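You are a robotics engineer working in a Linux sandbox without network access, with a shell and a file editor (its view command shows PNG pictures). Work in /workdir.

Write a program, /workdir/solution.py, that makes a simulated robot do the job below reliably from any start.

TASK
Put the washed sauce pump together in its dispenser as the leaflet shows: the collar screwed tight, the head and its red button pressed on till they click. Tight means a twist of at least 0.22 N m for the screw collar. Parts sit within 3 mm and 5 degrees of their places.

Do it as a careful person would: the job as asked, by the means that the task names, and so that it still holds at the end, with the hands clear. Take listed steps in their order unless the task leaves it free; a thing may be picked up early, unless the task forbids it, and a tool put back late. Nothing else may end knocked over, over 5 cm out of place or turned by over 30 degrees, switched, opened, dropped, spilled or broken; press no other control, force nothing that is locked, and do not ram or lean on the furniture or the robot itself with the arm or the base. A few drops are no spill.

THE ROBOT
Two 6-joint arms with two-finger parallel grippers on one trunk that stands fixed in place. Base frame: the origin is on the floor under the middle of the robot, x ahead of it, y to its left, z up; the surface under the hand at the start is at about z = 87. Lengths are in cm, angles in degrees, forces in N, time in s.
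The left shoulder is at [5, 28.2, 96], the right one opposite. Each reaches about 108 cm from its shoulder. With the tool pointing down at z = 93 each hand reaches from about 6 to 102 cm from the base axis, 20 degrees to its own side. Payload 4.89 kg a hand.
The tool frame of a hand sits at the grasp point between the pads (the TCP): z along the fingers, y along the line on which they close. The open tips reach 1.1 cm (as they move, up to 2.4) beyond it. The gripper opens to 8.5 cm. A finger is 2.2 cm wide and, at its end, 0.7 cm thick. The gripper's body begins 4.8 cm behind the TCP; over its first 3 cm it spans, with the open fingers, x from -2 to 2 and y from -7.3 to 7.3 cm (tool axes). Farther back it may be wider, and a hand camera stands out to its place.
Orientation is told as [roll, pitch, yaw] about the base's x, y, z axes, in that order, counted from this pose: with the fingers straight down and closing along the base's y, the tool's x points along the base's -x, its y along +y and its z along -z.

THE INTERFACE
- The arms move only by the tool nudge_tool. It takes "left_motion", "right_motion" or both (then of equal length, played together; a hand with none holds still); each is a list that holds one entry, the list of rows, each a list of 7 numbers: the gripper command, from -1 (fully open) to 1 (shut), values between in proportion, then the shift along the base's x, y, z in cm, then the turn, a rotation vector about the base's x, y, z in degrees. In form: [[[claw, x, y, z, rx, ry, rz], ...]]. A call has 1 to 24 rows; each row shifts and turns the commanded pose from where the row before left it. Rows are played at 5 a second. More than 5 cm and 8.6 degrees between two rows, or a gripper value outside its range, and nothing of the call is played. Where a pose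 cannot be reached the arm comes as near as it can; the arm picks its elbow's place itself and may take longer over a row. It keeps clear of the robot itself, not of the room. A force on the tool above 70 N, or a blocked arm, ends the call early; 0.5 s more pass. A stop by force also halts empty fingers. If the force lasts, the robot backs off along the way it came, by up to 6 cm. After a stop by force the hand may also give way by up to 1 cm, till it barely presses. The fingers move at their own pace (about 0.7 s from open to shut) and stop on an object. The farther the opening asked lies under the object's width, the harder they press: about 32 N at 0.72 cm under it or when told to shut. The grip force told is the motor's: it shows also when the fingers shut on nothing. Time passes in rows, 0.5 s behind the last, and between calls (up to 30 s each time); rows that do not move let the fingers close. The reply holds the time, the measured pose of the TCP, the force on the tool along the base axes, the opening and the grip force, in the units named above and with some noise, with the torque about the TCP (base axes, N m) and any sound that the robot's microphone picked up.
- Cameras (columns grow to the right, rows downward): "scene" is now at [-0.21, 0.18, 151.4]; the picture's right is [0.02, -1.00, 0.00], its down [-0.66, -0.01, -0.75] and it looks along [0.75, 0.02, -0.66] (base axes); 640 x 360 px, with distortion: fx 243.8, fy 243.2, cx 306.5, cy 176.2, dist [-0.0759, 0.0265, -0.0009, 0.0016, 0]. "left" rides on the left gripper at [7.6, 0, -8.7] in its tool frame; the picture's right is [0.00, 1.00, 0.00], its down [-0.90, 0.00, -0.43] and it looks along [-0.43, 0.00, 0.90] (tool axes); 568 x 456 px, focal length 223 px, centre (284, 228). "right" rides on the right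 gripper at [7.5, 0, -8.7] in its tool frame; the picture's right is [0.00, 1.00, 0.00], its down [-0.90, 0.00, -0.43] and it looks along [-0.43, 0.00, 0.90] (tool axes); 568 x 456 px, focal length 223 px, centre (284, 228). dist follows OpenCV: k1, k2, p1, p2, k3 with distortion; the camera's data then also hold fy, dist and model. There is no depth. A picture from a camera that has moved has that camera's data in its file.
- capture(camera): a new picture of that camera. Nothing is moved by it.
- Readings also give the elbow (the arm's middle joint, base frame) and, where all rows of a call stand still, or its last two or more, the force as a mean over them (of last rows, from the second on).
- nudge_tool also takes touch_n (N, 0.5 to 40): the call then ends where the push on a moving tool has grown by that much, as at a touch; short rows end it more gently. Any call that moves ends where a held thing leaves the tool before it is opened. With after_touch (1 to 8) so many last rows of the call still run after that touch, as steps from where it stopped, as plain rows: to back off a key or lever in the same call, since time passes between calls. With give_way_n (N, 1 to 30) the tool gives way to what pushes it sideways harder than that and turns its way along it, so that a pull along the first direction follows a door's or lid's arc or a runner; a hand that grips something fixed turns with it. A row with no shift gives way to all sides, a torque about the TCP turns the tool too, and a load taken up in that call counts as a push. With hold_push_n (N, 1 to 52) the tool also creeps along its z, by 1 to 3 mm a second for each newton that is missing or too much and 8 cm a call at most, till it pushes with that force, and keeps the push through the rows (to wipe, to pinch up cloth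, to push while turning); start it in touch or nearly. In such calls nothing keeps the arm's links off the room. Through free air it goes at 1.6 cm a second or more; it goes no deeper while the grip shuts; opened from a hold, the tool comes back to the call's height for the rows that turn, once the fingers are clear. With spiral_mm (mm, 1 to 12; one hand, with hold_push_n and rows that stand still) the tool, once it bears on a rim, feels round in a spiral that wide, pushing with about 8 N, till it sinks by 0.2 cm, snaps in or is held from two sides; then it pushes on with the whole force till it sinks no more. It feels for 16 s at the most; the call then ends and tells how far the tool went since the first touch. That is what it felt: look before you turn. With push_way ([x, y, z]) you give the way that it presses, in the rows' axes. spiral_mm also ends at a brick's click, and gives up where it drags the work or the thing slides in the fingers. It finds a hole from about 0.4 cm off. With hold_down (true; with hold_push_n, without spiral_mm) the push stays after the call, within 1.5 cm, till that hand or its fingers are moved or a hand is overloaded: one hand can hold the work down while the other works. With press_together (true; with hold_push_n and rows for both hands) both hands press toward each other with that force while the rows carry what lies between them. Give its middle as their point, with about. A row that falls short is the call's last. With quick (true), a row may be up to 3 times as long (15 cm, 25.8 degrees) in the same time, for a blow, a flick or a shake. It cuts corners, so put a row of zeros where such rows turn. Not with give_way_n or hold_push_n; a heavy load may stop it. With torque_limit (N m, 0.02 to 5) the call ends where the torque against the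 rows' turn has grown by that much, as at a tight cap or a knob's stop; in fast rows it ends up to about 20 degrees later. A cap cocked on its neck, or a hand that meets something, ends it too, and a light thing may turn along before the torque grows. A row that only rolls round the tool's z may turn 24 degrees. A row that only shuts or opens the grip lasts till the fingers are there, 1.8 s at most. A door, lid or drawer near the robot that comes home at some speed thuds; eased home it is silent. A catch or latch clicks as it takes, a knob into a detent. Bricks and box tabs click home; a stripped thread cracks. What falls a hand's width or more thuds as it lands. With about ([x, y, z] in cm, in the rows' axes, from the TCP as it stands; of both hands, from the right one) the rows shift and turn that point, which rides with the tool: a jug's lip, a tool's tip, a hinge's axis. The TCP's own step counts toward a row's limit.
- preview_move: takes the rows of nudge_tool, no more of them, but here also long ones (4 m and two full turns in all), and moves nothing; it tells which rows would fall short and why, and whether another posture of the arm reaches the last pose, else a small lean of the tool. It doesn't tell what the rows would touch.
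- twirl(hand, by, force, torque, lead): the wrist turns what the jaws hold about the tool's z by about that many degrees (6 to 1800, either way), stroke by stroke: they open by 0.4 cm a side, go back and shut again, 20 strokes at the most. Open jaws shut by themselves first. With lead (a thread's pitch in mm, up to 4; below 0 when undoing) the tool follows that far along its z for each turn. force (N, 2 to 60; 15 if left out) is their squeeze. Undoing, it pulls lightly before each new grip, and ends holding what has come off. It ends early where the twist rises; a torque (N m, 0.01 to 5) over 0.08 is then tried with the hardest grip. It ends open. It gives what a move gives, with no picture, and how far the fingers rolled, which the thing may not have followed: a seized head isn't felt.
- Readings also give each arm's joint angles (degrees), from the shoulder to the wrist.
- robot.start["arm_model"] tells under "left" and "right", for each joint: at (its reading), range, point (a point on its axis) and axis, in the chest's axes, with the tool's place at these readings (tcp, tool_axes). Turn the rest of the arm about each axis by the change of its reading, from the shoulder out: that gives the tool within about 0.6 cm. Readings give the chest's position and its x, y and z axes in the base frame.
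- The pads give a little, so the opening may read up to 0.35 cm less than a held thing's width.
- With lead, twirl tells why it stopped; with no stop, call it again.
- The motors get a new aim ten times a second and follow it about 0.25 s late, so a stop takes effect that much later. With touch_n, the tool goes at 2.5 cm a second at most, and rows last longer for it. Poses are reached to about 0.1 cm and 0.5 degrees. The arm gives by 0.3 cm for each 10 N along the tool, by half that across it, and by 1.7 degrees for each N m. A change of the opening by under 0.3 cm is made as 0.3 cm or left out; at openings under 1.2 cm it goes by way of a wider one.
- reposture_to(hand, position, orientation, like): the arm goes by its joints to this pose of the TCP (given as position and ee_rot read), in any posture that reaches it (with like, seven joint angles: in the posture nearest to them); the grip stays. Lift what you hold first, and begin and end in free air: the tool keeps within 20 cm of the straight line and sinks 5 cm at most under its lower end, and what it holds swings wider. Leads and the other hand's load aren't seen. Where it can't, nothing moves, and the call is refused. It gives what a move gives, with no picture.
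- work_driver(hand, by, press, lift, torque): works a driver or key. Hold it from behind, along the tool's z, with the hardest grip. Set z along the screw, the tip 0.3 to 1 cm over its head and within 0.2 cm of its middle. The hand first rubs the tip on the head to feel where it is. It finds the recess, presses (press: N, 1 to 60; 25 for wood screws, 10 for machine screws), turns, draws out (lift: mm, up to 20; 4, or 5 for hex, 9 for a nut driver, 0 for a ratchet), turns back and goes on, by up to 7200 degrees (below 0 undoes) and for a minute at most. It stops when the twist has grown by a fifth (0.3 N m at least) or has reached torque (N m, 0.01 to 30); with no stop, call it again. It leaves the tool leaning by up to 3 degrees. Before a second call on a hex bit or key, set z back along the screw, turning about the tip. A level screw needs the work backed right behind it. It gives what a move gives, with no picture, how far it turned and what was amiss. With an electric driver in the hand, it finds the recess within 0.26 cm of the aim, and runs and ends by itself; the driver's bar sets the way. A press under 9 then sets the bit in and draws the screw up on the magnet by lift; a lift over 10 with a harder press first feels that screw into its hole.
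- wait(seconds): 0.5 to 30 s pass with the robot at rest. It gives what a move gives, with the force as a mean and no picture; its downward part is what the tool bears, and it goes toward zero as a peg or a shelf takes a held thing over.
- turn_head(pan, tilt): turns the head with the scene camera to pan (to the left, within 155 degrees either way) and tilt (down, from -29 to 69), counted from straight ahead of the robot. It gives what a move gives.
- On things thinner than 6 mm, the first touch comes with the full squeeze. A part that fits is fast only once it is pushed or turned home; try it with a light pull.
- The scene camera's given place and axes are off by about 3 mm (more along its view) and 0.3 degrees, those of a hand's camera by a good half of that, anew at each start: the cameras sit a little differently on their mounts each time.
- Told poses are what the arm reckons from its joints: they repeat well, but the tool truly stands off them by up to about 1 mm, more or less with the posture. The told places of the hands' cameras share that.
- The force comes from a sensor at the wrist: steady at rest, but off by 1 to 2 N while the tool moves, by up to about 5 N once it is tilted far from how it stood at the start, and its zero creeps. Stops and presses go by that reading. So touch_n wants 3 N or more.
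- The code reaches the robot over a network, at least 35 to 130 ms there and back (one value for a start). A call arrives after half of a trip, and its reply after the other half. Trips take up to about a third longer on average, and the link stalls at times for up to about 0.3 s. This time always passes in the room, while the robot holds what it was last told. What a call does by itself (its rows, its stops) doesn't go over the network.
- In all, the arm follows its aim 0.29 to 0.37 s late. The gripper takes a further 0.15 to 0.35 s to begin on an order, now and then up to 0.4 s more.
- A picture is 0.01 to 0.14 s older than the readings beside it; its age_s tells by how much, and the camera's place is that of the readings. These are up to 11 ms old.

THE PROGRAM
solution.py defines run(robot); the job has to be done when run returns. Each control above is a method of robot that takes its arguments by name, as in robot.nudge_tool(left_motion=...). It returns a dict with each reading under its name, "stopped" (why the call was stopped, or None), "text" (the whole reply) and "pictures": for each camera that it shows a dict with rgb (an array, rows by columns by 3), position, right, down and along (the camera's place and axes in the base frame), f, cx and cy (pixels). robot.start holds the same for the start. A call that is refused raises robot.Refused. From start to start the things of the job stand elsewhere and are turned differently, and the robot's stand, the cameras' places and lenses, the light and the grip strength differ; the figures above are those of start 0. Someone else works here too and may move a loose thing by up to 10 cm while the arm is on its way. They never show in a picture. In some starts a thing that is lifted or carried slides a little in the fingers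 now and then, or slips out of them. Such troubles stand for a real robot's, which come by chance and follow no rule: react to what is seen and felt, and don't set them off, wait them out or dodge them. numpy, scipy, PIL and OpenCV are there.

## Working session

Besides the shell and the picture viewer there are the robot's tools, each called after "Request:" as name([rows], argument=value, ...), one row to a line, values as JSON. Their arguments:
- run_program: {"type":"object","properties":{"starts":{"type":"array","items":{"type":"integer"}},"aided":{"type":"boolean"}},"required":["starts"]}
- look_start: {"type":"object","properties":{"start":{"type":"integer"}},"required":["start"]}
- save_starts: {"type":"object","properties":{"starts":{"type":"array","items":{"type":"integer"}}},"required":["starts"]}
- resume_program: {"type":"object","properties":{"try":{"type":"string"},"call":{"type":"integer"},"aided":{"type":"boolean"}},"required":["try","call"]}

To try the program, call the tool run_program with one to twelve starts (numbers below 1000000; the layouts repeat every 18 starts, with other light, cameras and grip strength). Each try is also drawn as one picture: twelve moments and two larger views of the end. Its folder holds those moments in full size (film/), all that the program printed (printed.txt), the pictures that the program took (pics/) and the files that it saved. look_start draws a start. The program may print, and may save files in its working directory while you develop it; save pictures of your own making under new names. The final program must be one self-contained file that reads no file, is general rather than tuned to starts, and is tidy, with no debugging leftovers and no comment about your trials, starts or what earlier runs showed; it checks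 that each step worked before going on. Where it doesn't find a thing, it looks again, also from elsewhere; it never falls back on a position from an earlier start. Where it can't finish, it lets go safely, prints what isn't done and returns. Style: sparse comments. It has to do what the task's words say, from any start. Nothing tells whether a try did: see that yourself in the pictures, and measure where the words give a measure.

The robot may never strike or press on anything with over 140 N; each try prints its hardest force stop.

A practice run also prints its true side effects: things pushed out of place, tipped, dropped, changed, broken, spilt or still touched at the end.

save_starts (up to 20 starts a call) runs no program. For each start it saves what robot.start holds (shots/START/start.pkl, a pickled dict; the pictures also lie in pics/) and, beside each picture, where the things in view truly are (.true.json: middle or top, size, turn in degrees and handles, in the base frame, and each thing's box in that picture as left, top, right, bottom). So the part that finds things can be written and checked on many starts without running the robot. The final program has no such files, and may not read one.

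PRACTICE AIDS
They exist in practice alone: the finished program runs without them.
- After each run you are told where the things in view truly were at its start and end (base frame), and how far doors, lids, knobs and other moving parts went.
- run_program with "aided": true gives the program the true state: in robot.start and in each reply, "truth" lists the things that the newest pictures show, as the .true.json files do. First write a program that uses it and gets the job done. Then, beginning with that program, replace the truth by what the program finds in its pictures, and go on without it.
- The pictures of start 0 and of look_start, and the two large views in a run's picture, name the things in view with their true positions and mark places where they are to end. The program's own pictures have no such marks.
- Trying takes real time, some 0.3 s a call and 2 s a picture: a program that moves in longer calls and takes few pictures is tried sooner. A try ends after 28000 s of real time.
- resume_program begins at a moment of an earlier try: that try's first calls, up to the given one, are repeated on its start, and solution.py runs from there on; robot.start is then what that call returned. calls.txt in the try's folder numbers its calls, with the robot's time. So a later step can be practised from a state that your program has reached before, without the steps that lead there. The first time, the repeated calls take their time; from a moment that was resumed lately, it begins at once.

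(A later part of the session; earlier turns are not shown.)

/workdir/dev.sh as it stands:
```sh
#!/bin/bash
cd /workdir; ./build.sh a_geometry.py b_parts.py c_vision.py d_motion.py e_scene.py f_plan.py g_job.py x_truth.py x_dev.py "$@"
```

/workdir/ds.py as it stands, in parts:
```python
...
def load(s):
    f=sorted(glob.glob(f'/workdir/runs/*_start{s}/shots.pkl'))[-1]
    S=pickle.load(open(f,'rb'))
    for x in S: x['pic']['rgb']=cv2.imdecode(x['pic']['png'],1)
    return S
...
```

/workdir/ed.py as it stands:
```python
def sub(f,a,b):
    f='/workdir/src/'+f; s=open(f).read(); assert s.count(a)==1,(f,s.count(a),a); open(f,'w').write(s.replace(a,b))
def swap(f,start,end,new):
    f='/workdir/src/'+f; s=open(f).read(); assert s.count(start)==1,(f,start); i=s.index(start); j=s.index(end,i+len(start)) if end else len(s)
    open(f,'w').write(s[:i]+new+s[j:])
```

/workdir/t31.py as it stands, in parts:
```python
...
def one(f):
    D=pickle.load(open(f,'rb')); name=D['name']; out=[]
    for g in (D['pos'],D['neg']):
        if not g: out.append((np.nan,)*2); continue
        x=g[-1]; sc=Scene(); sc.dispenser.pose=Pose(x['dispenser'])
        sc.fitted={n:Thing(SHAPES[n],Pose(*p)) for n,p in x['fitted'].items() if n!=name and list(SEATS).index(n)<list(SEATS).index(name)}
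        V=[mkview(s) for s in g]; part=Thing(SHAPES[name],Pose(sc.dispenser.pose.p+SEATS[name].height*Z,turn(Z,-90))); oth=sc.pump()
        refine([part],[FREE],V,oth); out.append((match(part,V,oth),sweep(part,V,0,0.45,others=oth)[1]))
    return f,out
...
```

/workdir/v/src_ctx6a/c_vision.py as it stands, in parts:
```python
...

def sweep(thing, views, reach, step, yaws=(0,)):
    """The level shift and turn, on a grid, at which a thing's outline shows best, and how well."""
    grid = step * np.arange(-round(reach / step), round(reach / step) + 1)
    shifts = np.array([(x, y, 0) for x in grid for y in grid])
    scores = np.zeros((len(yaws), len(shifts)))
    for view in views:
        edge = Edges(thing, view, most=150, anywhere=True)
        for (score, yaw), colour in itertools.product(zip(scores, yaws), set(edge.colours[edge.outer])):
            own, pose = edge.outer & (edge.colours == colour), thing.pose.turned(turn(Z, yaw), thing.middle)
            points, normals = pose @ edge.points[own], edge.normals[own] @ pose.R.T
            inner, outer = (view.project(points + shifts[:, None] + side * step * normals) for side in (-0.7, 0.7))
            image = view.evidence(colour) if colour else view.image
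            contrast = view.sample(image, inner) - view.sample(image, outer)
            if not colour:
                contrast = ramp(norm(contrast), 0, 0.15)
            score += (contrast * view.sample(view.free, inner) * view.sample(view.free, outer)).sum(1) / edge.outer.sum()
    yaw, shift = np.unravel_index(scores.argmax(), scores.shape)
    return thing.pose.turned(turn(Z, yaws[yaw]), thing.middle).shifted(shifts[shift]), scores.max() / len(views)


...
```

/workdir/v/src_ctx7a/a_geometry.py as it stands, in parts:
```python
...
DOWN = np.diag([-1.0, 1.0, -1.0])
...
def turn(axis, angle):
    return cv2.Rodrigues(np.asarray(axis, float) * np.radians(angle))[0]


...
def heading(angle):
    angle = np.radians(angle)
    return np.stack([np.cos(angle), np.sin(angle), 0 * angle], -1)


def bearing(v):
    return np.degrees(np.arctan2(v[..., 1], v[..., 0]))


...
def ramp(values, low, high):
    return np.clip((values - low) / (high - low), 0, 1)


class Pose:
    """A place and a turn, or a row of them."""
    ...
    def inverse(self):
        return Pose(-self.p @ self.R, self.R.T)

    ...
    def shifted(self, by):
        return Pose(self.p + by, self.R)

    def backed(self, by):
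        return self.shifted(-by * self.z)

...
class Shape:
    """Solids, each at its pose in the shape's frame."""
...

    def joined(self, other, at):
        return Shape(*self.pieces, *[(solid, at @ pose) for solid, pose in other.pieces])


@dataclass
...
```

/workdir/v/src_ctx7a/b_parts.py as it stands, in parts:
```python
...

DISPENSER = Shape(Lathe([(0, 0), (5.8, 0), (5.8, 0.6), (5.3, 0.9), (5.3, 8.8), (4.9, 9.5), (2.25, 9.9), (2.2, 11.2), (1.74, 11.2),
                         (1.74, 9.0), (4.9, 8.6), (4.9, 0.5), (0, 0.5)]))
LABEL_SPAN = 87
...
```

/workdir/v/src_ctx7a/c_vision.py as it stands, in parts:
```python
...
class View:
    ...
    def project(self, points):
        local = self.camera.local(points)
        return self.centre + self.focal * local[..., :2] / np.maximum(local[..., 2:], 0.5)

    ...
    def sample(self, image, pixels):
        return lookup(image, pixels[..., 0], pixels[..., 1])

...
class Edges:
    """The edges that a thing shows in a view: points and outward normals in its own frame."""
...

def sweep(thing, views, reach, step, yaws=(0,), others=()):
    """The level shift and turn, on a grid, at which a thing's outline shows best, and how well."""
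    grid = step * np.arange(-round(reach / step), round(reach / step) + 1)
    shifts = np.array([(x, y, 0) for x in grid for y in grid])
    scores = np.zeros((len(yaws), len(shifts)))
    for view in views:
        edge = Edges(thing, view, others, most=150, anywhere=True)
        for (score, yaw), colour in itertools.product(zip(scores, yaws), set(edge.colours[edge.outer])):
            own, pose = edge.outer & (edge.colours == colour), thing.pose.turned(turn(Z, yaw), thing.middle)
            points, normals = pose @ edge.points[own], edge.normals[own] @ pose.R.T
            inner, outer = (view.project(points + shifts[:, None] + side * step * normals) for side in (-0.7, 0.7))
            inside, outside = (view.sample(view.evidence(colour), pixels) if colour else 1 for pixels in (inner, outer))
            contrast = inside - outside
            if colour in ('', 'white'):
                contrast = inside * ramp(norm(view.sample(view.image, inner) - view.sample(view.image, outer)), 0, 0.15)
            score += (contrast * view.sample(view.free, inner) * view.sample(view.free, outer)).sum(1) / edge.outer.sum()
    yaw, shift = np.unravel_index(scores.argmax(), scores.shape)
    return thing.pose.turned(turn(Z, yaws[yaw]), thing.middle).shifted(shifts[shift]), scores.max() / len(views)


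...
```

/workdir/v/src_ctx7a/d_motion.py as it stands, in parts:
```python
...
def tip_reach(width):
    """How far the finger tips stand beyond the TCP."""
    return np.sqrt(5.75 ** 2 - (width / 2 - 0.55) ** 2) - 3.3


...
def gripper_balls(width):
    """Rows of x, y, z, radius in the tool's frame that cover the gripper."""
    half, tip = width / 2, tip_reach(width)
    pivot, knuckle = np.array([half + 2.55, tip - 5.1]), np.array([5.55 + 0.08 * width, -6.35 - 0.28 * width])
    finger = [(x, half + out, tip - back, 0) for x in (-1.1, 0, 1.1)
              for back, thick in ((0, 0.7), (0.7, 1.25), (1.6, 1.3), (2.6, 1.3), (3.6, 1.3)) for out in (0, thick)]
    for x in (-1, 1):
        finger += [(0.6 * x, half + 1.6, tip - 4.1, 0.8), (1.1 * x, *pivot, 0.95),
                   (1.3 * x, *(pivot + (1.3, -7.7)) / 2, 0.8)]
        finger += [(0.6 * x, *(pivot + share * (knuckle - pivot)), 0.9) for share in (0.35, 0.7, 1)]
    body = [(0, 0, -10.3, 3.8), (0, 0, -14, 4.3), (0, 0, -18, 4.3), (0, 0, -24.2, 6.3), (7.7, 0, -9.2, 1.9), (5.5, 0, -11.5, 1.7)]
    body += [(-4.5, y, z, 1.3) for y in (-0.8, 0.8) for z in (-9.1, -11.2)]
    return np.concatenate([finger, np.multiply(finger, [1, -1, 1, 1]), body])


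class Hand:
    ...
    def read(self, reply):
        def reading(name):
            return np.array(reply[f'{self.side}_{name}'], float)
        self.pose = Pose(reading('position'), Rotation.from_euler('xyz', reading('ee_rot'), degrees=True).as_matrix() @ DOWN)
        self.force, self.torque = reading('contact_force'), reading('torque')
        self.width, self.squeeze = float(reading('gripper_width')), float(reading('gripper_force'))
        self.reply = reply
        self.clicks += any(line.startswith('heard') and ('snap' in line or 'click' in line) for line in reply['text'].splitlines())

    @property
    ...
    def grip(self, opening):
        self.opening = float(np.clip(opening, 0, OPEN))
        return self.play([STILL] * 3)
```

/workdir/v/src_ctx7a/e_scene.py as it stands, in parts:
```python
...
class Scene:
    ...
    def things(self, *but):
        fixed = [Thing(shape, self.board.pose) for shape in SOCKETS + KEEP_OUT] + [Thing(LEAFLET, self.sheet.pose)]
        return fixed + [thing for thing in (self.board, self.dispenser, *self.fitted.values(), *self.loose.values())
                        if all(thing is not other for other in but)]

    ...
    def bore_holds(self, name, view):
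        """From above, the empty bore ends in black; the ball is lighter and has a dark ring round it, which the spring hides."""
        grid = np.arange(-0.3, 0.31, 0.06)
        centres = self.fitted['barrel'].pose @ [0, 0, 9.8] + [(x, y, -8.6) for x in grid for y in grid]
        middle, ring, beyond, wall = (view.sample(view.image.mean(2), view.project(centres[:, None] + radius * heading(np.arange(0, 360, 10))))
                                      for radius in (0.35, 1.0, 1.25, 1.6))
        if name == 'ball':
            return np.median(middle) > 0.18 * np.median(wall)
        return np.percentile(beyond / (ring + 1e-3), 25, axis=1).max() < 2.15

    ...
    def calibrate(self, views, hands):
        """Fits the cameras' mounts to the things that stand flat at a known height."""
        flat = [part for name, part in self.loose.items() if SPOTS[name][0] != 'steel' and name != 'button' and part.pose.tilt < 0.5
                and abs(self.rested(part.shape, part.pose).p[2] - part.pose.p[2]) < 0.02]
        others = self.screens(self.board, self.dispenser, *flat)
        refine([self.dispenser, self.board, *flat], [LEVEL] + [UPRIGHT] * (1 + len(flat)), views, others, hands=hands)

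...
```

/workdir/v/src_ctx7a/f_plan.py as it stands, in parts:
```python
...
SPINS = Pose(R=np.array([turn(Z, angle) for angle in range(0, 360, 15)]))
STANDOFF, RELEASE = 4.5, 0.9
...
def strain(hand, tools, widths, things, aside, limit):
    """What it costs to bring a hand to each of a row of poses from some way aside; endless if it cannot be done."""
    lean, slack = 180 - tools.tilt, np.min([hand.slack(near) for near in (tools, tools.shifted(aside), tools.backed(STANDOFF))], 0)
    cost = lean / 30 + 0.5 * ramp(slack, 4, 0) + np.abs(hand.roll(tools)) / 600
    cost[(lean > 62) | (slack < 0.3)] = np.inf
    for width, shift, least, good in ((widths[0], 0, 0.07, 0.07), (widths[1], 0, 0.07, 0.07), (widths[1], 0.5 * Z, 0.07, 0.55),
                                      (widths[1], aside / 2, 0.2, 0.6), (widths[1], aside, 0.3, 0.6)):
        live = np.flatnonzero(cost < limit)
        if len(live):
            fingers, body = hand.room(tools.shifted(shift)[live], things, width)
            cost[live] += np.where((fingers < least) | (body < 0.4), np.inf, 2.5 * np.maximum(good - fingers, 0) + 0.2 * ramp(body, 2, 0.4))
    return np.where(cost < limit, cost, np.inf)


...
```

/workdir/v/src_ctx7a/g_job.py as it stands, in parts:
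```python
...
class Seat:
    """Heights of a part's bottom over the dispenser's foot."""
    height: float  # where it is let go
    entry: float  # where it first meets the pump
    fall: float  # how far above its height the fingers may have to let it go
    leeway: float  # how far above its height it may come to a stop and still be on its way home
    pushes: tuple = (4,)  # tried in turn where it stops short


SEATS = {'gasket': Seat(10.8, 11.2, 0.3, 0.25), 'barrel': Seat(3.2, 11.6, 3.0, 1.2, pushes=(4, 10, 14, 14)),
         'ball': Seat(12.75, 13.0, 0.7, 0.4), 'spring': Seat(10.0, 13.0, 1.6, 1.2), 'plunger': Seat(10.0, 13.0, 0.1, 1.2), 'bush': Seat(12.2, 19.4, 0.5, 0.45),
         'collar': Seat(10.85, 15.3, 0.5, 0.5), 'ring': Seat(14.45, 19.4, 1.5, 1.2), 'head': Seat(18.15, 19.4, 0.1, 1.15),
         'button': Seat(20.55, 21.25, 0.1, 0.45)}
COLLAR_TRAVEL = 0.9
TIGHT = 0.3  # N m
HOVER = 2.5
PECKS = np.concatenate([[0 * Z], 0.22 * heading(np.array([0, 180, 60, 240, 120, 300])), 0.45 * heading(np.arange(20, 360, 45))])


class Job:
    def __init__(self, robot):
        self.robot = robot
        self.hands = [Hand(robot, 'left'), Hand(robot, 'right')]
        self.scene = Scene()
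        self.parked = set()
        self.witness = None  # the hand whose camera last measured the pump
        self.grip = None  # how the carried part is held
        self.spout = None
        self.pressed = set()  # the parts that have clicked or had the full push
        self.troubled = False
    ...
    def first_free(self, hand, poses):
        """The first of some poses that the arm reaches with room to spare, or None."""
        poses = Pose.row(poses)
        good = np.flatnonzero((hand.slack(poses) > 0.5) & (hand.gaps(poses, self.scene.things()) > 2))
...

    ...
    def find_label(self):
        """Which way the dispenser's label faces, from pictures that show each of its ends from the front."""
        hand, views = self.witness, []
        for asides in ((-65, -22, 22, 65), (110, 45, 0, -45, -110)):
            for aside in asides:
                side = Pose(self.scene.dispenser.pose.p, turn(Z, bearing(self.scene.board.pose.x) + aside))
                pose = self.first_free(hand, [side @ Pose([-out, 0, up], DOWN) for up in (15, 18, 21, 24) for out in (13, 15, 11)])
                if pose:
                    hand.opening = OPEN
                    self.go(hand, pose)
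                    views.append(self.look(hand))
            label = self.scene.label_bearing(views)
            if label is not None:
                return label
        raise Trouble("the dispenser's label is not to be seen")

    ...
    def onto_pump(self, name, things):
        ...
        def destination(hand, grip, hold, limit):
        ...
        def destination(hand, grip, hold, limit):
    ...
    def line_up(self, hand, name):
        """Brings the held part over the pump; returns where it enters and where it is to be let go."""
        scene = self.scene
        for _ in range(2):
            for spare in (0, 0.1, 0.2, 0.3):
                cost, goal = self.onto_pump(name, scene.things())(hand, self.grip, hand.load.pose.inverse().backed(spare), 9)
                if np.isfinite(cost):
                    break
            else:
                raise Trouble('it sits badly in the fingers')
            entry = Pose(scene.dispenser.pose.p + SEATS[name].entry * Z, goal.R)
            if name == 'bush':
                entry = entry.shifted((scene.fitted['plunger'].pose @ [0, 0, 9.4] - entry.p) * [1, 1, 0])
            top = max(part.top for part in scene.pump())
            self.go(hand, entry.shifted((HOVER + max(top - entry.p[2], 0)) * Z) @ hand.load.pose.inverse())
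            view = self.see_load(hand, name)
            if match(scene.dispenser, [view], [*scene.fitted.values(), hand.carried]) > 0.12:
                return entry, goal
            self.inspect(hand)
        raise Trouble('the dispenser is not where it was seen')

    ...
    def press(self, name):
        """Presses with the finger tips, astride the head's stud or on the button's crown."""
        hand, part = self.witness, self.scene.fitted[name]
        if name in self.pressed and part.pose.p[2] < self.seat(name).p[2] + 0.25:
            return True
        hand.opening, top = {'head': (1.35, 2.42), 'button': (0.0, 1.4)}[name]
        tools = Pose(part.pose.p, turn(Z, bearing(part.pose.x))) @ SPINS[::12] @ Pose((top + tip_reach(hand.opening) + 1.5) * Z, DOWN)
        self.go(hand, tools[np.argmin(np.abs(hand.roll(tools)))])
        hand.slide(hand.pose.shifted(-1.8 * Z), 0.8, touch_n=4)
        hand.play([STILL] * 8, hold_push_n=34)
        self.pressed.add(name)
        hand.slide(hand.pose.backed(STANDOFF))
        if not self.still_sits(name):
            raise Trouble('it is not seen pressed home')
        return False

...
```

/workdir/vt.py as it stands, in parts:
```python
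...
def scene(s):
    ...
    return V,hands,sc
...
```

```bash
cd /workdir; awk 'length>120 && length<=128 {print FILENAME":"FNR": "$0}' src/[a-g]_*.py | sed 's/^src\///'
```

```text
c_vision.py:57:         """Whether points are in sight; with anywhere, only the things count and not the gripper or the picture's frame."""
c_vision.py:66:                 seen[near] = thing.distance(points[near][:, None] + rays[near][:, None] * RAY_STEPS[:, None]).min(1) > -0.03
c_vision.py:105:         """How much each pixel stands out from what is round it, and whether it lies between sharp edges, as glare does not."""
c_vision.py:146:         normals = np.where(crease[chosen, None], np.cross(tangents[chosen], rays), outward - rays * dot(outward, rays)[:, None])
c_vision.py:177:             inside, outside = (view.sample(view.mask(colour), (at + side * across)[..., own, :, :]) for side in (-1.5, 2.5))
c_vision.py:179:             shut_out = np.where(outer, 1 - outside * (0.4 if colour in ('white', 'black') else 1), np.maximum(outside, 0.3))
c_vision.py:206:     state = np.concatenate([np.zeros(6 * len(things)), *[(*hand.mount.p, *turn_vector(hand.mount.R)) for hand in hands]])
c_vision.py:264:             score += (contrast * view.sample(view.free, inner) * view.sample(view.free, outer)).sum(1) / edge.outer.sum()
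c_vision.py:270:     """How well a steel thing's outline is filled in the views; it mirrors what is round it, so its edges may not show."""
d_motion.py:47:         self.pose = Pose(reading('position'), Rotation.from_euler('xyz', reading('ee_rot'), degrees=True).as_matrix() @ DOWN)
d_motion.py:65:         across = heading(90 + bearing(way) + self.sign * np.degrees(np.arcsin(np.minimum(1, self.OFFSET / norm(way[..., :2])))))
d_motion.py:81:         return np.min([80.0 - span, span - 22, (170 - abs(self.roll(pose))) / 2, 100 * (0.88 - abs(dot(pose.z, across)))], 0)
d_motion.py:88:         elbow = self.base + along * way + np.sqrt(np.maximum(self.UPPER_ARM ** 2 - along ** 2, 0)) * np.cross(way, across)
d_motion.py:109:             poses = [self.rolled(start.p + s * (end.p - start.p), turn(axis, s * lean) @ start.z, first + s * (last - first))
e_scene.py:86:             stack = [Thing(part.shape, part.pose.shifted(pose.p - self.dispenser.pose.p)) for part in self.fitted.values()]
e_scene.py:92:             pose, score = max((pose, score), fitted_from(sweep(self.dispenser, views, 12, 0.4)[0]), key=lambda fit: fit[1])
e_scene.py:110:         """Which way the dispenser's red label faces; if that is square to the board, the board's edges tell it more finely."""
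e_scene.py:180:             known += [self.dispenser, *self.fitted.values(), *(part for other, part in self.loose.items() if other != name)]
f_plan.py:49:         for depth, shift in itertools.product({0.15, 0.33, (0.33 + grip.depth) / 2, grip.depth}, (0, 0.45, -0.45, 0.8, -0.8)):
f_plan.py:64:     for width, shift, least, good in ((widths[0], 0, 0.07, 0.07), (widths[1], 0, 0.07, 0.07), (widths[1], 0.5 * Z, 0.07, 0.55),
g_job.py:17:          'collar': Seat(10.85, 15.3, 0.5, 0.5), 'ring': Seat(14.45, 19.4, 1.5, 1.2), 'head': Seat(18.15, 19.4, 0.1, 1.15),
g_job.py:22: PECKS = np.concatenate([[0 * Z], 0.22 * heading(np.array([0, 180, 60, 240, 120, 300])), 0.45 * heading(np.arange(20, 360, 45))])
g_job.py:78:         return max(self.hands, key=lambda hand: min(hand.slack(hand.rolled(point, -Z, 0)), 6) + 0.1 * hand.sign * point[1])
g_job.py:111:             if scene.search(name, self.circle(self.nearest_hand(station), station), station, (14, 14)) and self.track(name):
g_job.py:167:             tight = np.flatnonzero(np.minimum(*[hand.room(tools, self.scene.pump(), width)[0] for width in widths]) < 0.075)
g_job.py:181:             R = np.eye(3) if upright else max((turn(hold.y, side) for side in (90, -90)), key=lambda R: -(R @ hold.z)[2])
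g_job.py:195:         """The best grasp that brings the part onto the pump; failing that, one that brings it where it is easier to take."""
g_job.py:282:             cost, goal = self.onto_counter(name, self.scene.things(), upright)(hand, self.grip, hand.load.pose.inverse(), 9)
g_job.py:300:                 cost, goal = self.onto_pump(name, scene.things())(hand, self.grip, hand.load.pose.inverse().backed(spare), 9)
g_job.py:317:         """Lowers the held part to its seat on the pump; where it catches on a rim, it is tried a little to each side."""
g_job.py:329:                         if pose.p[2] < hand.carried.pose.p[2] and hand.slide(pose.shifted(aside) @ hold, speed, touch_n=push):
g_job.py:440:         tools = Pose(head.pose.p, turn(Z, bearing(head.pose.x))) @ SPINS[::12] @ Pose((1.0 + tip_reach(grip.width)) * Z, DOWN)
```

```bash
cd /workdir; python3 - <<'E'
from ed import *
sub('a_geometry.py','''
    def joined(self, other, at):
        return Shape(*self.pieces, *[(solid, at @ pose) for solid, pose in other.pieces])
''','')
sub('c_vision.py','yaws=(0,), others=()):','yaws=(0,)):')
sub('c_vision.py','Edges(thing, view, others, most=150, anywhere=True)','Edges(thing, view, most=150, anywhere=True)')
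sub('b_parts.py',"""(4.9, 9.5), (2.25, 9.9), (2.2, 11.2), (1.74, 11.2),
                         (1.74, 9.0),""","""(4.9, 9.5), (2.25, 9.9), (2.2, 11.2),
                         (1.74, 11.2), (1.74, 9.0),""")
sub('d_motion.py',"""        self.clicks += any(line.startswith('heard') and ('snap' in line or 'click' in line) for line in reply['text'].splitlines())
""","""        heard = ' '.join(line for line in reply['text'].splitlines() if line.startswith('heard'))
        self.clicks += 'snap' in heard or 'click' in heard
""")
sub('d_motion.py',"""    body = [(0, 0, -10.3, 3.8), (0, 0, -14, 4.3), (0, 0, -18, 4.3), (0, 0, -24.2, 6.3), (7.7, 0, -9.2, 1.9), (5.5, 0, -11.5, 1.7)]
    body += [(-4.5, y, z, 1.3) for y in (-0.8, 0.8) for z in (-9.1, -11.2)]
    return np.concatenate([finger, np.multiply(finger, [1, -1, 1, 1]), body])""","""    body = [(0, 0, -10.3, 3.8), (0, 0, -14, 4.3), (0, 0, -18, 4.3), (0, 0, -24.2, 6.3)]
    body += [(-4.5, y, z, 1.3) for y in (-0.8, 0.8) for z in (-9.1, -11.2)]
    camera = [(7.7, 0, -9.2, 1.9), (5.5, 0, -11.5, 1.7)]
    return np.concatenate([finger, np.multiply(finger, [1, -1, 1, 1]), body, camera])""")
sub('e_scene.py',"""        middle, ring, beyond, wall = (view.sample(view.image.mean(2), view.project(centres[:, None] + radius * heading(np.arange(0, 360, 10))))
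                                      for radius in (0.35, 1.0, 1.25, 1.6))
""","""        circles = [centres[:, None] + radius * heading(np.arange(0, 360, 10)) for radius in (0.35, 1.0, 1.25, 1.6)]
        middle, ring, beyond, wall = (view.sample(view.image.mean(2), view.project(points)) for points in circles)
""")
sub('e_scene.py',"""and name != 'button' and part.pose.tilt < 0.5
                and abs(""","""and name != 'button'
                and part.pose.tilt < 0.5 and abs(""")
sub('f_plan.py',"""    lean, slack = 180 - tools.tilt, np.min([hand.slack(near) for near in (tools, tools.shifted(aside), tools.backed(STANDOFF))], 0)
""","""    lean = 180 - tools.tilt
    slack = np.min([hand.slack(near) for near in (tools, tools.shifted(aside), tools.backed(STANDOFF))], 0)
""")
sub('f_plan.py',"""            cost[live] += np.where((fingers < least) | (body < 0.4), np.inf, 2.5 * np.maximum(good - fingers, 0) + 0.2 * ramp(body, 2, 0.4))
""","""            cramped = 2.5 * np.maximum(good - fingers, 0) + 0.2 * ramp(body, 2, 0.4)
            cost[live] += np.where((fingers < least) | (body < 0.4), np.inf, cramped)
""")
swap('g_job.py',"SEATS = {","COLLAR_TRAVEL =","""SEATS = {'gasket': Seat(10.8, 11.2, 0.3, 0.25),
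         'barrel': Seat(3.2, 11.6, 3.0, 1.2, pushes=(4, 10, 14, 14)),
         'ball': Seat(12.75, 13.0, 0.7, 0.4),
         'spring': Seat(10.0, 13.0, 1.6, 1.2),
         'plunger': Seat(10.0, 13.0, 0.1, 1.2),
         'bush': Seat(12.2, 19.4, 0.5, 0.45),
         'collar': Seat(10.85, 15.3, 0.5, 0.5),
         'ring': Seat(14.45, 19.4, 1.5, 1.2),
         'head': Seat(18.15, 19.4, 0.1, 1.15),
         'button': Seat(20.55, 21.25, 0.1, 0.45)}
""")
sub('g_job.py','''"""Heights of a part's bottom over the dispenser's foot."""''','''"""How a part goes on; heights are those of its bottom over the dispenser's foot. The seats are in the leaflet's order."""''')
sub('g_job.py',"""                pose = self.first_free(hand, [side @ Pose([-out, 0, up], DOWN) for up in (15, 18, 21, 24) for out in (13, 15, 11)])
""","""                stations = [side @ Pose([-out, 0, up], DOWN) for up in (15, 18, 21, 24) for out in (13, 15, 11)]
                pose = self.first_free(hand, stations)
""")
sub('g_job.py',"""        tools = Pose(part.pose.p, turn(Z, bearing(part.pose.x))) @ SPINS[::12] @ Pose((top + tip_reach(hand.opening) + 1.5) * Z, DOWN)
""","""        tools = over(part, top + tip_reach(hand.opening) + 1.5)
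""")
sub('g_job.py',"""        tools = Pose(head.pose.p, turn(Z, bearing(head.pose.x))) @ SPINS[::12] @ Pose((1.0 + tip_reach(grip.width)) * Z, DOWN)
""","""        tools = over(head, 1.0 + tip_reach(grip.width))
""")
sub('g_job.py',"""

class Job:""",'''

def over(part, height):
    """The two poses of the tool on an upright part's axis in which the jaws close across the part's x."""
    return Pose(part.pose.p, turn(Z, bearing(part.pose.x))) @ SPINS[::12] @ Pose(height * Z, DOWN)


class Job:''')
sub('g_job.py',"""            for spare in (0, 0.1, 0.2, 0.3):
                cost, goal = self.onto_pump(name, scene.things())(hand, self.grip, hand.load.pose.inverse().backed(spare), 9)
""","""            destination = self.onto_pump(name, scene.things())
            for spare in (0, 0.1, 0.2, 0.3):
                cost, goal = destination(hand, self.grip, hand.load.pose.inverse().backed(spare), 9)
""")
E
awk 'length>130 {print FILENAME":"FNR": "length": "$0}' src/[a-g]_*.py; ./dev.sh; sed -i 's/sweep(part,V,0,0.45,others=oth)\[1\]/0/' t31.py; grep -n "beside_gripper" -A12 src/c_vision.py | sed -n 14,30p
```

```text
43-        free[2:370, 2:-2] = 1
44-        balls = gripper_balls(self.width)
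45-        for side in (-1, 1):
46-            own = balls[side * balls[:, 1] > 0]
47-            for group in (own[own[:, 3] == 0], own[own[:, 3] > 0]):
48-                points = group[:, None, :3] + (group[:, None, 3:] + 0.12) * np.concatenate([np.eye(3), -np.eye(3)])
49-                pixels = self.project(self.tool @ points.reshape(-1, 3))
50-                cv2.fillConvexPoly(free, cv2.convexHull(np.round(pixels).astype(np.int32)), 0)
51-        return free.astype(np.float32)
52-
53-    def sample(self, image, pixels):
```

Request:
run_program(starts=[231,232,233,234,235,236,237,238,239,240,241,242])

```text
start 231: the program ran to its end; ended at 1162 s after 468 calls; force stops 0; side effects: none; picture: runs/035_start231/film.png
truly, at the start (base frame, cm): neck gasket middle [56.5, 15.5, 88.7], turned -90.0 degrees; pump barrel middle [65.0, 15.5, 92.7], turned -90.0 degrees; valve ball middle [69.7, 24.4, 88.6], turned 146.0 degrees; return spring middle [43.7, 16.0, 88.0], turned 90.0 degrees; pump plunger middle [65.0, -14.5, 92.5], turned -90.0 degrees; guide bush middle [54.6, -9.7, 88.7], turned -100.0 degrees; portion ring middle [67.8, -33.1, 87.6], turned -77.0 degrees; screw collar middle [56.5, -19.3, 90.1], turned -90.0 degrees; pump head middle [66.6, -23.9, 89.3], turned 23.0 degrees; push button middle [48.4, 9.8, 88.5], turned -107.0 degrees; sanitiser spray trigger middle [76.8, -33.7, 109.5], turned to -0.0 degrees (shut 0.0, open 20.0); sanitiser spray middle [80.0, -35.5, 100.5], turned -30.0 degrees; dish cloth middle [61.0, -54.5, 87.1], its own corners [[49.1, -42.7, 87.4], [49.1, -66.4, 87.2], [72.9, -66.4, 87.1], [72.9, -42.6, 87.3]], 100% lying open; sauce dispenser middle [56.0, -0.5, 93.4], turned -90.0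 degrees; washing-up liquid middle [93.0, -27.5, 98.2], turned -90.0 degrees; sink plug middle [81.0, -55.5, 88.8], turned 180.0 degrees
truly, at the end (base frame, cm): pump plunger middle [56.2, -0.5, 102.5], turned -81.0 degrees; portion ring middle [56.1, -0.5, 102.9], turned -36.0 degrees; screw collar middle [56.1, -0.5, 100.0], turned -81.0 degrees; pump head middle [56.2, -3.1, 107.5], turned -89.0 degrees; push button middle [56.2, -0.5, 109.0], turned -109.0 degrees; dish cloth middle [61.0, -54.5, 87.1], its own corners [[49.1, -42.7, 87.4], [49.1, -66.4, 87.2], [72.9, -66.4, 87.1], [72.9, -42.6, 87.3]], 100% lying open; dinner plate middle [61.0, 60.5, 88.2], turned 180.0 degrees; sanitiser spray trigger middle [76.8, -33.7, 109.5], turned to -0.0 degrees (shut 0.0, open 20.0)
truly, parts that move: sanitiser spray trigger turns from 0 (shut) to 20 (open) degrees: -0 at the start, -0 to -0 on the way, -0 at the end
barrel: it slipped out of the fingers
  (call 70)
spring: it slipped out of the fingers
  (call 142)
bush: the fingers did not close on it
  (call 222)
bush: it is no longer where it was seen
  (call 230)
Done.

start 232: the program ran to its end; ended at 933 s after 399 calls; force stops 0; side effects: none; picture: runs/035_start232/film.png
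truly, at the start (base frame, cm): neck gasket middle [66.5, 10.5, 88.7], turned -90.0 degrees; pump barrel middle [75.0, 10.5, 92.7], turned -90.0 degrees; valve ball middle [71.1, 20.5, 88.6], turned 142.0 degrees; return spring middle [60.6, 15.4, 90.0], turned 13.0 degrees; pump plunger middle [75.0, -19.5, 92.5], turned -90.0 degrees; guide bush middle [79.8, 0.4, 88.7], turned 33.0 degrees; portion ring middle [76.2, -37.2, 87.6], turned 14.0 degrees; screw collar middle [66.9, -20.8, 90.1], turned 44.0 degrees; pump head middle [76.8, -27.9, 89.3], turned 28.0 degrees; push button middle [57.6, 5.2, 88.5], turned 165.0 degrees; sauce dispenser middle [66.0, -5.5, 93.4], turned -90.0 degrees; sanitiser spray trigger middle [86.8, -38.7, 109.5], turned to -0.0 degrees (shut 0.0, open 20.0); sauce pump parts board middle [69.0, -5.5, 88.6], turned -90.0 degrees
truly, at the end (base frame, cm): portion ring middle [66.1, -5.4, 102.9], turned 101.0 degrees; screw collar middle [66.0, -5.5, 100.0], turned 41.0 degrees; pump head middle [66.0, -8.1, 107.5], turned -90.0 degrees; push button middle [66.0, -5.4, 109.0], turned 166.0 degrees
truly, parts that move: sanitiser spray trigger turns from 0 (shut) to 20 (open) degrees: -0 at the start, -0 to -0 on the way, -0 at the end; detergent pump head slides from 0 (shut) to 18 (open) mm: -0 at the start, -0 to -0 on the way, -0 at the end
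Done.

start 233: the program ran to its end; ended at 867 s after 383 calls; force stops 0; side effects: none; picture: runs/035_start233/film.png
truly, at the start (base frame, cm): neck gasket middle [61.5, 15.5, 88.7], turned -90.0 degrees; pump barrel middle [69.9, 12.0, 92.7], turned -123.0 degrees; valve ball middle [68.9, 20.1, 88.6], turned 99.0 degrees; return spring middle [52.5, 26.7, 90.0], turned -121.0 degrees; pump plunger middle [70.0, -14.5, 92.5], turned -90.0 degrees; guide bush middle [61.5, -11.5, 88.8], turned -90.0 degrees; portion ring middle [70.3, -29.3, 88.4], turned -48.0 degrees; screw collar middle [71.9, -2.4, 90.1], turned -100.0 degrees; pump head middle [52.9, -15.8, 89.3], turned -87.0 degrees; push button middle [58.2, 9.6, 88.5], turned -174.0 degrees; sauce dispenser middle [61.0, -0.5, 93.4], turned -90.0 degrees; sanitiser spray trigger middle [81.8, -33.7, 109.5], turned to -0.0 degrees (shut 0.0, open 20.0); sauce pump parts board middle [64.0, -0.5, 88.6], turned -90.0 degrees; sauce pump leaflet middle [89.5, 8.6, 100.3], turned -87.0 degrees; striped glass cloth middle [91.6, 39.8, 120.9], its own corners [[101.3, 43.2, 118.6], [96.8, 29.4, 119.2], [96.8, 30.2, 121.6], [78.7, 50.9, 122.2]], 25% lying open
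truly, at the end (base frame, cm): pump plunger middle [61.0, -0.5, 102.5], turned -71.0 degrees; portion ring middle [61.0, -0.5, 102.9], turned -21.0 degrees; screw collar middle [61.0, -0.5, 100.0], turned -109.0 degrees; pump head middle [61.0, -3.1, 107.5], turned -89.0 degrees; push button middle [61.0, -0.4, 109.0], turned -148.0 degrees; dish cloth middle [66.0, -54.5, 87.1], its own corners [[54.1, -42.7, 87.4], [54.1, -66.4, 87.2], [77.9, -66.4, 87.1], [77.9, -42.6, 87.3]], 100% lying open; dinner plate middle [66.0, 60.5, 88.2], turned 180.0 degrees
truly, parts that move: sanitiser spray trigger turns from 0 (shut) to 20 (open) degrees: -0 at the start, -0 to -0 on the way, -0 at the end
Done.

start 234: the program ran to its end; ended at 1406 s after 567 calls; force stops 0; side effects: pump spring on the floor; picture: runs/035_start234/film.png
truly, at the start (base frame, cm): neck gasket middle [66.5, 20.5, 88.7], turned -90.0 degrees; pump barrel middle [75.9, 5.9, 92.7], turned 170.0 degrees; valve ball middle [55.6, 25.8, 87.8], turned 91.0 degrees; return spring middle [83.3, 18.2, 88.0], turned 93.0 degrees; pump plunger middle [75.0, -9.5, 92.5], turned -90.0 degrees; guide bush middle [83.4, 4.6, 87.9], turned 83.0 degrees; portion ring middle [71.1, -29.7, 87.6], turned -162.0 degrees; screw collar middle [64.9, -12.1, 90.1], turned 171.0 degrees; pump head middle [82.2, -15.4, 88.8], turned 86.0 degrees; push button middle [57.3, 15.7, 88.5], turned -125.0 degrees; sauce dispenser middle [66.0, 4.5, 93.4], turned -90.0 degrees; sauce pump parts board middle [69.0, 4.5, 88.6], turned -90.0 degrees
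truly, at the end (base frame, cm): pump barrel middle [66.0, 4.5, 95.9], turned 180.0 degrees; pump plunger middle [75.0, -9.5, 92.5], turned -90.0 degrees; portion ring middle [71.1, -29.7, 87.6], turned -162.0 degrees; screw collar middle [64.9, -12.1, 90.1], turned 171.0 degrees; pump head middle [82.2, -15.4, 88.8], turned 85.0 degrees; push button middle [57.3, 15.7, 88.5], turned -125.0 degrees
truly, parts that move: sanitiser spray trigger turns from 0 (shut) to 20 (open) degrees: -0 at the start, -0 to -0 on the way, -0 at the end; detergent pump head slides from 0 (shut) to 18 (open) mm: -0 at the start, -0 to -0 on the way, -0 at the end
spring: it slipped out of the fingers
  (call 136)
spring: it is not to be seen
  (call 220)
spring: it is not to be seen
  (call 305)
spring: it is not to be seen
  (call 390)
spring: it is not to be seen
  (call 478)
spring: it is not to be seen
  (call 564)
Not done: fit the spring, fit the plunger, fit the bush, fit the collar, screw the collar, fit the ring, fit the head, press the head, aim the head, fit the button, press the button, check the head

start 235: the program ran to its end; ended at 949 s after 385 calls; force stops 0; side effects: none; picture: runs/035_start235/film.png
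truly, at the start (base frame, cm): neck gasket middle [56.5, 15.5, 88.7], turned -90.0 degrees; pump barrel middle [65.0, 15.5, 92.7], turned -90.0 degrees; valve ball middle [50.3, 14.0, 88.6], turned -155.0 degrees; return spring middle [73.4, 22.9, 88.0], turned 89.0 degrees; pump plunger middle [65.0, -14.5, 92.5], turned -90.0 degrees; guide bush middle [70.4, -9.9, 88.7], turned -169.0 degrees; portion ring middle [74.5, -27.1, 87.6], turned -102.0 degrees; screw collar middle [56.5, -19.3, 90.1], turned -90.0 degrees; pump head middle [65.0, -23.7, 89.7], turned -90.0 degrees; push button middle [46.3, 1.6, 88.2], turned 103.0 degrees; sanitiser spray trigger middle [76.8, -33.7, 109.5], turned to -0.0 degrees (shut 0.0, open 20.0); sanitiser spray middle [80.0, -35.5, 100.5], turned -30.0 degrees; dish cloth middle [61.0, -54.5, 87.1], its own corners [[49.1, -42.7, 87.4], [49.1, -66.4, 87.2], [72.9, -66.4, 87.1], [72.9, -42.6, 87.3]], 100% lying open; sauce dispenser middle [56.0, -0.5, 93.4], turned -90.0 degrees; sink plug middle [81.0, -55.5, 88.8], turned 180.0 degrees; sauce pump parts board middle [59.0, -0.5, 88.6], turned -90.0 degrees
truly, at the end (base frame, cm): portion ring middle [56.1, -0.4, 102.9], turned 41.0 degrees; screw collar middle [56.1, -0.4, 100.0], turned -78.0 degrees; pump head middle [56.0, -3.1, 107.4], turned -90.0 degrees; push button middle [56.0, -0.5, 109.1], turned 114.0 degrees; dish cloth middle [61.0, -54.5, 87.1], its own corners [[49.1, -42.7, 87.4], [49.1, -66.4, 87.2], [72.9, -66.4, 87.1], [72.9, -42.6, 87.3]], 100% lying open; dinner plate middle [61.0, 60.5, 88.2], turned 180.0 degrees; sanitiser spray trigger middle [76.8, -33.7, 109.5], turned to -0.0 degrees (shut 0.0, open 20.0)
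truly, parts that move: sanitiser spray trigger turns from 0 (shut) to 20 (open) degrees: -0 at the start, -0 to -0 on the way, -0 at the end
Done.

start 236: the program ran to its end; ended at 878 s after 386 calls; force stops 0; side effects: none; picture: runs/035_start236/film.png
truly, at the start (base frame, cm): neck gasket middle [56.5, 5.5, 88.7], turned -90.0 degrees; pump barrel middle [65.0, 5.5, 92.7], turned -90.0 degrees; valve ball middle [69.7, 15.5, 88.6], turned -134.0 degrees; return spring middle [51.8, 14.0, 90.0], turned -130.0 degrees; pump plunger middle [65.0, -24.5, 92.5], turned -90.0 degrees; guide bush middle [68.5, -13.3, 88.7], turned 129.0 degrees; portion ring middle [72.4, -37.0, 87.6], turned 149.0 degrees; screw collar middle [58.1, -27.6, 90.1], turned -13.0 degrees; pump head middle [65.0, -33.7, 89.7], turned -90.0 degrees; push button middle [71.5, 0.3, 88.3], turned -21.0 degrees; sanitiser spray trigger middle [76.8, -43.7, 109.5], turned to -0.0 degrees (shut 0.0, open 20.0); sanitiser spray middle [80.0, -45.5, 100.5], turned -30.0 degrees; sauce dispenser middle [56.0, -10.5, 93.4], turned -90.0 degrees; sauce pump parts board middle [59.0, -10.5, 88.6], turned -90.0 degrees; steel scourer middle [85.0, -27.5, 89.1]; dish cloth middle [61.0, -64.5, 87.1], its own corners [[49.1, -52.7, 87.4], [49.1, -76.4, 87.2], [73.0, -76.4, 87.1], [73.0, -52.6, 87.3]], 100% lying open
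truly, at the end (base frame, cm): portion ring middle [56.0, -10.4, 102.9], turned 147.0 degrees; screw collar middle [56.0, -10.5, 100.0], turned -9.0 degrees; pump head middle [56.0, -13.1, 107.5], turned -89.0 degrees; push button middle [55.9, -10.4, 109.0], turned -40.0 degrees; dinner plate middle [61.0, 50.5, 88.2], turned -180.0 degrees; sanitiser spray trigger middle [76.8, -43.7, 109.5], turned to -0.0 degrees (shut 0.0, open 20.0); dish cloth middle [61.0, -64.5, 87.1], its own corners [[49.1, -52.7, 87.4], [49.1, -76.4, 87.2], [73.0, -76.4, 87.1], [73.0, -52.6, 87.3]], 100% lying open
truly, parts that move: sanitiser spray trigger turns from 0 (shut) to 20 (open) degrees: -0 at the start, -0 to -0 on the way, -0 at the end; detergent pump head slides from 0 (shut) to 18 (open) mm: -0 at the start, -0 to -0 on the way, -0 at the end
Done.

start 237: the program ran to its end; ended at 897 s after 394 calls; force stops 0; side effects: none; picture: runs/035_start237/film.png
truly, at the start (base frame, cm): neck gasket middle [56.5, 15.5, 88.7], turned -90.0 degrees; pump barrel middle [64.1, 12.4, 92.7], turned -35.0 degrees; valve ball middle [48.4, 28.1, 88.6], turned 116.0 degrees; return spring middle [61.2, 23.6, 90.0], turned 113.0 degrees; pump plunger middle [65.0, -14.5, 92.5], turned -90.0 degrees; guide bush middle [73.4, -17.5, 87.9], turned 66.0 degrees; portion ring middle [68.4, -33.7, 87.6], turned -86.0 degrees; screw collar middle [56.6, -12.0, 90.1], turned 116.0 degrees; pump head middle [57.8, -22.3, 89.3], turned 89.0 degrees; push button middle [50.5, 9.5, 88.5], turned -90.0 degrees; sauce dispenser middle [56.0, -0.5, 93.4], turned -90.0 degrees; sauce pump parts board middle [59.0, -0.5, 88.6], turned -90.0 degrees; sanitiser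 spray trigger middle [76.8, -33.7, 109.5], turned to -0.0 degrees (shut 0.0, open 20.0); striped glass cloth middle [86.6, 39.8, 120.9], its own corners [[96.2, 43.3, 118.6], [91.8, 29.4, 119.2], [91.7, 30.2, 121.6], [73.7, 50.9, 122.2]], 25% lying open; sauce pump leaflet middle [87.2, 8.3, 100.3], turned -92.0 degrees
truly, at the end (base frame, cm): portion ring middle [56.1, -0.3, 102.9], turned -90.0 degrees; screw collar middle [56.1, -0.4, 100.0], turned 69.0 degrees; pump head middle [56.1, -3.0, 107.5], turned -90.0 degrees; push button middle [56.1, -0.3, 109.0], turned -86.0 degrees; dish cloth middle [61.0, -54.5, 87.1], its own corners [[49.1, -42.7, 87.4], [49.1, -66.4, 87.2], [73.0, -66.4, 87.1], [73.0, -42.6, 87.3]], 100% lying open; dinner plate middle [61.0, 60.5, 88.2], turned -180.0 degrees; sanitiser spray trigger middle [76.8, -33.7, 109.5], turned to -0.0 degrees (shut 0.0, open 20.0)
truly, parts that move: sanitiser spray trigger turns from 0 (shut) to 20 (open) degrees: -0 at the start, -0 to -0 on the way, -0 at the end; detergent pump head slides from 0 (shut) to 18 (open) mm: -0 at the start, -0 to -0 on the way, -0 at the end
Done.

start 238: the program ran to its end; ended at 903 s after 387 calls; force stops 0; side effects: none; picture: runs/035_start238/film.png
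truly, at the start (base frame, cm): neck gasket middle [56.5, 15.5, 88.7], turned -90.0 degrees; pump barrel middle [65.0, 15.5, 92.7], turned -90.0 degrees; valve ball middle [61.8, 23.4, 88.6], turned 89.0 degrees; return spring middle [69.1, 23.7, 90.0], turned 104.0 degrees; pump plunger middle [65.0, -14.5, 92.5], turned -90.0 degrees; guide bush middle [67.5, 0.9, 88.7], turned -171.0 degrees; portion ring middle [61.8, -33.6, 87.6], turned -119.0 degrees; screw collar middle [70.0, -8.8, 90.1], turned 12.0 degrees; pump head middle [52.5, -20.7, 89.3], turned -40.0 degrees; push button middle [46.4, -4.6, 88.3], turned 179.0 degrees; sanitiser spray trigger middle [76.8, -33.7, 109.5], turned to -0.0 degrees (shut 0.0, open 20.0); sauce dispenser middle [56.0, -0.5, 93.4], turned -90.0 degrees; sanitiser spray middle [80.0, -35.5, 100.5], turned -30.0 degrees; sauce pump parts board middle [59.0, -0.5, 88.6], turned -90.0 degrees; dish cloth middle [61.0, -54.5, 87.1], its own corners [[49.1, -42.7, 87.4], [49.1, -66.4, 87.2], [72.9, -66.4, 87.1], [72.9, -42.6, 87.3]], 100% lying open
truly, at the end (base frame, cm): pump barrel middle [55.9, -0.6, 95.9], turned -106.0 degrees; pump plunger middle [55.9, -0.6, 102.5], turned -69.0 degrees; guide bush middle [55.9, -0.6, 100.9], turned -173.0 degrees; portion ring middle [56.0, -0.6, 102.9], turned -84.0 degrees; screw collar middle [56.0, -0.5, 100.0], turned 5.0 degrees; pump head middle [55.8, -3.3, 107.5], turned -92.0 degrees; push button middle [55.9, -0.6, 109.0], turned 173.0 degrees; dish cloth middle [61.0, -54.5, 87.1], its own corners [[49.1, -42.7, 87.4], [49.1, -66.4, 87.2], [72.9, -66.4, 87.1], [72.9, -42.6, 87.3]], 100% lying open; dinner plate middle [61.0, 60.5, 88.2], turned 180.0 degrees; sanitiser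 spray trigger middle [76.8, -33.7, 109.5], turned to -0.0 degrees (shut 0.0, open 20.0)
truly, parts that move: sanitiser spray trigger turns from 0 (shut) to 20 (open) degrees: -0 at the start, -0 to -0 on the way, -0 at the end; detergent pump head slides from 0 (shut) to 18 (open) mm: -0 at the start, -0 to -0 on the way, -0 at the end
Done.

start 239: the program ran to its end; ended at 1203 s after 487 calls; force stops 0; side effects: none; picture: runs/035_start239/film.png
truly, at the start (base frame, cm): neck gasket middle [71.5, 5.5, 88.7], turned -90.0 degrees; pump barrel middle [77.7, 2.9, 92.7], turned -99.0 degrees; valve ball middle [63.3, 14.5, 88.6], turned -42.0 degrees; return spring middle [59.7, 5.8, 88.0], turned -90.0 degrees; pump plunger middle [80.0, -24.5, 92.5], turned -90.0 degrees; guide bush middle [89.8, -7.6, 87.9], turned -78.0 degrees; portion ring middle [66.4, -34.9, 88.4], turned -177.0 degrees; screw collar middle [68.4, -28.6, 90.1], turned 82.0 degrees; pump head middle [80.0, -33.7, 89.7], turned -90.0 degrees; push button middle [62.6, -0.9, 88.5], turned -119.0 degrees; sauce dispenser middle [71.0, -10.5, 93.4], turned -90.0 degrees; sauce pump parts board middle [74.0, -10.5, 88.6], turned -90.0 degrees
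truly, at the end (base frame, cm): pump barrel middle [71.0, -10.5, 95.9], turned -114.0 degrees; valve ball middle [71.0, -10.4, 92.2], turned -52.0 degrees; return spring middle [71.0, -10.4, 95.5], turned 107.0 degrees; pump plunger middle [71.0, -10.5, 102.5], turned 94.0 degrees; guide bush middle [71.0, -10.5, 100.9], turned -146.0 degrees; portion ring middle [71.0, -10.5, 102.9], turned -134.0 degrees; screw collar middle [71.0, -10.5, 100.0], turned 90.0 degrees; pump head middle [71.0, -13.2, 107.5], turned -90.0 degrees; push button middle [71.0, -10.5, 109.0], turned -108.0 degrees
truly, parts that move: sanitiser spray trigger turns from 0 (shut) to 20 (open) degrees: -0 at the start, -0 to -0 on the way, -0 at the end; detergent pump head slides from 0 (shut) to 18 (open) mm: -0 at the start, -0 to -0 on the way, -0 at the end
bush: it slipped out of the fingers
  (call 189)
ring: it slipped out of the fingers
  (call 331)
ring: it slipped out of the fingers
  (call 357)
Done.

start 240: the program ran to its end; ended at 936 s after 403 calls; force stops 0; side effects: none; picture: runs/035_start240/film.png
truly, at the start (base frame, cm): neck gasket middle [66.5, 20.5, 88.7], turned -90.0 degrees; pump barrel middle [75.0, 20.5, 92.7], turned -90.0 degrees; valve ball middle [81.9, 23.6, 87.8], turned -90.0 degrees; return spring middle [69.2, 29.2, 90.0], turned 93.0 degrees; pump plunger middle [75.0, -9.5, 92.5], turned -90.0 degrees; guide bush middle [82.1, -10.6, 88.3], turned 98.0 degrees; portion ring middle [57.7, -25.2, 88.1], turned 108.0 degrees; screw collar middle [77.0, 9.3, 90.1], turned -97.0 degrees; pump head middle [57.9, -14.0, 89.3], turned 165.0 degrees; push button middle [60.5, 14.5, 88.5], turned -90.0 degrees; sauce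 dispenser middle [66.0, 4.5, 93.4], turned -90.0 degrees; sauce pump parts board middle [69.0, 4.5, 88.6], turned -90.0 degrees
truly, at the end (base frame, cm): portion ring middle [66.0, 4.5, 102.9], turned -148.0 degrees; screw collar middle [66.0, 4.5, 100.0], turned -122.0 degrees; pump head middle [65.9, 1.8, 107.5], turned -91.0 degrees; push button middle [65.9, 4.5, 109.0], turned -77.0 degrees
truly, parts that move: sanitiser spray trigger turns from 0 (shut) to 20 (open) degrees: -0 at the start, -0 to -0 on the way, -0 at the end; detergent pump head slides from 0 (shut) to 18 (open) mm: -0 at the start, -0 to -0 on the way, -0 at the end
Done.

start 241: the program ran to its end; ended at 916 s after 396 calls; force stops 0; side effects: none; picture: runs/035_start241/film.png
truly, at the start (base frame, cm): neck gasket middle [56.5, 5.5, 88.7], turned -90.0 degrees; pump barrel middle [63.2, 2.8, 92.7], turned 105.0 degrees; valve ball middle [57.4, 16.6, 88.6], turned -31.0 degrees; return spring middle [48.9, 2.5, 90.0], turned -112.0 degrees; pump plunger middle [65.0, -24.5, 92.5], turned -90.0 degrees; guide bush middle [69.5, -5.1, 88.7], turned -18.0 degrees; portion ring middle [71.5, -36.5, 88.2], turned 13.0 degrees; screw collar middle [74.8, -29.2, 89.3], turned -168.0 degrees; pump head middle [49.4, -22.7, 89.3], turned 103.0 degrees; push button middle [46.5, -5.2, 88.3], turned 62.0 degrees; sanitiser spray trigger middle [76.8, -43.7, 109.5], turned to -0.0 degrees (shut 0.0, open 20.0); sauce dispenser middle [56.0, -10.5, 93.4], turned -90.0 degrees; sauce pump parts board middle [59.0, -10.5, 88.6], turned -90.0 degrees
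truly, at the end (base frame, cm): pump barrel middle [56.0, -10.5, 95.9], turned 105.0 degrees; valve ball middle [56.0, -10.5, 92.2], turned -106.0 degrees; return spring middle [56.0, -10.5, 95.5], turned -110.0 degrees; pump plunger middle [56.0, -10.5, 102.5], turned -74.0 degrees; guide bush middle [56.0, -10.5, 100.9], turned -9.0 degrees; portion ring middle [56.0, -10.5, 102.9], turned 59.0 degrees; screw collar middle [56.0, -10.5, 100.0], turned -170.0 degrees; pump head middle [55.9, -13.2, 107.5], turned -91.0 degrees; push button middle [56.0, -10.5, 109.0], turned 51.0 degrees; dinner plate middle [61.0, 50.5, 88.2], turned -180.0 degrees; sanitiser spray trigger middle [76.8, -43.7, 109.5], turned to -0.0 degrees (shut 0.0, open 20.0); dish cloth middle [61.0, -64.5, 87.1], its own corners [[49.1, -52.7, 87.4], [49.1, -76.4, 87.2], [73.0, -76.4, 87.1], [73.0, -52.6, 87.3]], 100% lying open
truly, parts that move: sanitiser spray trigger turns from 0 (shut) to 20 (open) degrees: -0 at the start, -0 to -0 on the way, -0 at the end; detergent pump head slides from 0 (shut) to 18 (open) mm: -0 at the start, -0 to -0 on the way, -0 at the end
collar: it is no longer where it was seen
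  (call 197)
Done.

start 242: the program ran to its end; ended at 1102 s after 446 calls; force stops 0; side effects: none; picture: runs/035_start242/film.png
truly, at the start (base frame, cm): neck gasket middle [56.5, 15.5, 88.7], turned -90.0 degrees; pump barrel middle [65.8, 8.4, 92.7], turned -79.0 degrees; valve ball middle [69.3, 21.1, 88.6], turned 14.0 degrees; return spring middle [68.7, 13.6, 90.0], turned 174.0 degrees; pump plunger middle [65.0, -14.5, 92.5], turned -90.0 degrees; guide bush middle [70.5, -20.2, 88.7], turned 75.0 degrees; portion ring middle [67.9, -33.7, 87.6], turned -86.0 degrees; screw collar middle [70.4, -9.8, 90.1], turned 86.0 degrees; pump head middle [53.3, -18.0, 89.3], turned -22.0 degrees; push button middle [46.2, -2.1, 88.2], turned 156.0 degrees; sanitiser spray trigger middle [76.8, -33.7, 109.5], turned to -0.0 degrees (shut 0.0, open 20.0); sauce dispenser middle [56.0, -0.5, 93.4], turned -90.0 degrees; sauce pump parts board middle [59.0, -0.5, 88.6], turned -90.0 degrees; sanitiser spray middle [80.0, -35.5, 100.5], turned -30.0 degrees; detergent pump head middle [92.5, -17.5, 134.3], slid to -0.0 (shut 0.0, open 1.8); steel scourer middle [85.0, -17.5, 89.1]
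truly, at the end (base frame, cm): pump plunger middle [56.0, -0.5, 102.5], turned -74.0 degrees; portion ring middle [56.0, -0.5, 102.9], turned -50.0 degrees; screw collar middle [56.0, -0.5, 100.0], turned 89.0 degrees; pump head middle [55.9, -3.1, 107.5], turned -90.0 degrees; push button middle [55.9, -0.4, 109.0], turned 154.0 degrees; dish cloth middle [61.0, -54.5, 87.1], its own corners [[49.1, -42.7, 87.4], [49.1, -66.4, 87.2], [72.9, -66.4, 87.1], [72.9, -42.6, 87.3]], 100% lying open; dinner plate middle [61.0, 60.5, 88.2], turned 180.0 degrees; sanitiser spray trigger middle [76.8, -33.7, 109.5], turned to -0.0 degrees (shut 0.0, open 20.0)
truly, parts that move: sanitiser spray trigger turns from 0 (shut) to 20 (open) degrees: -0 at the start, -0 to -0 on the way, -0 at the end; detergent pump head slides from 0 (shut) to 18 (open) mm: -0 at the start, -0 to -0 on the way, -0 at the end
head: it slipped out of the fingers
  (call 311)
Done.
```

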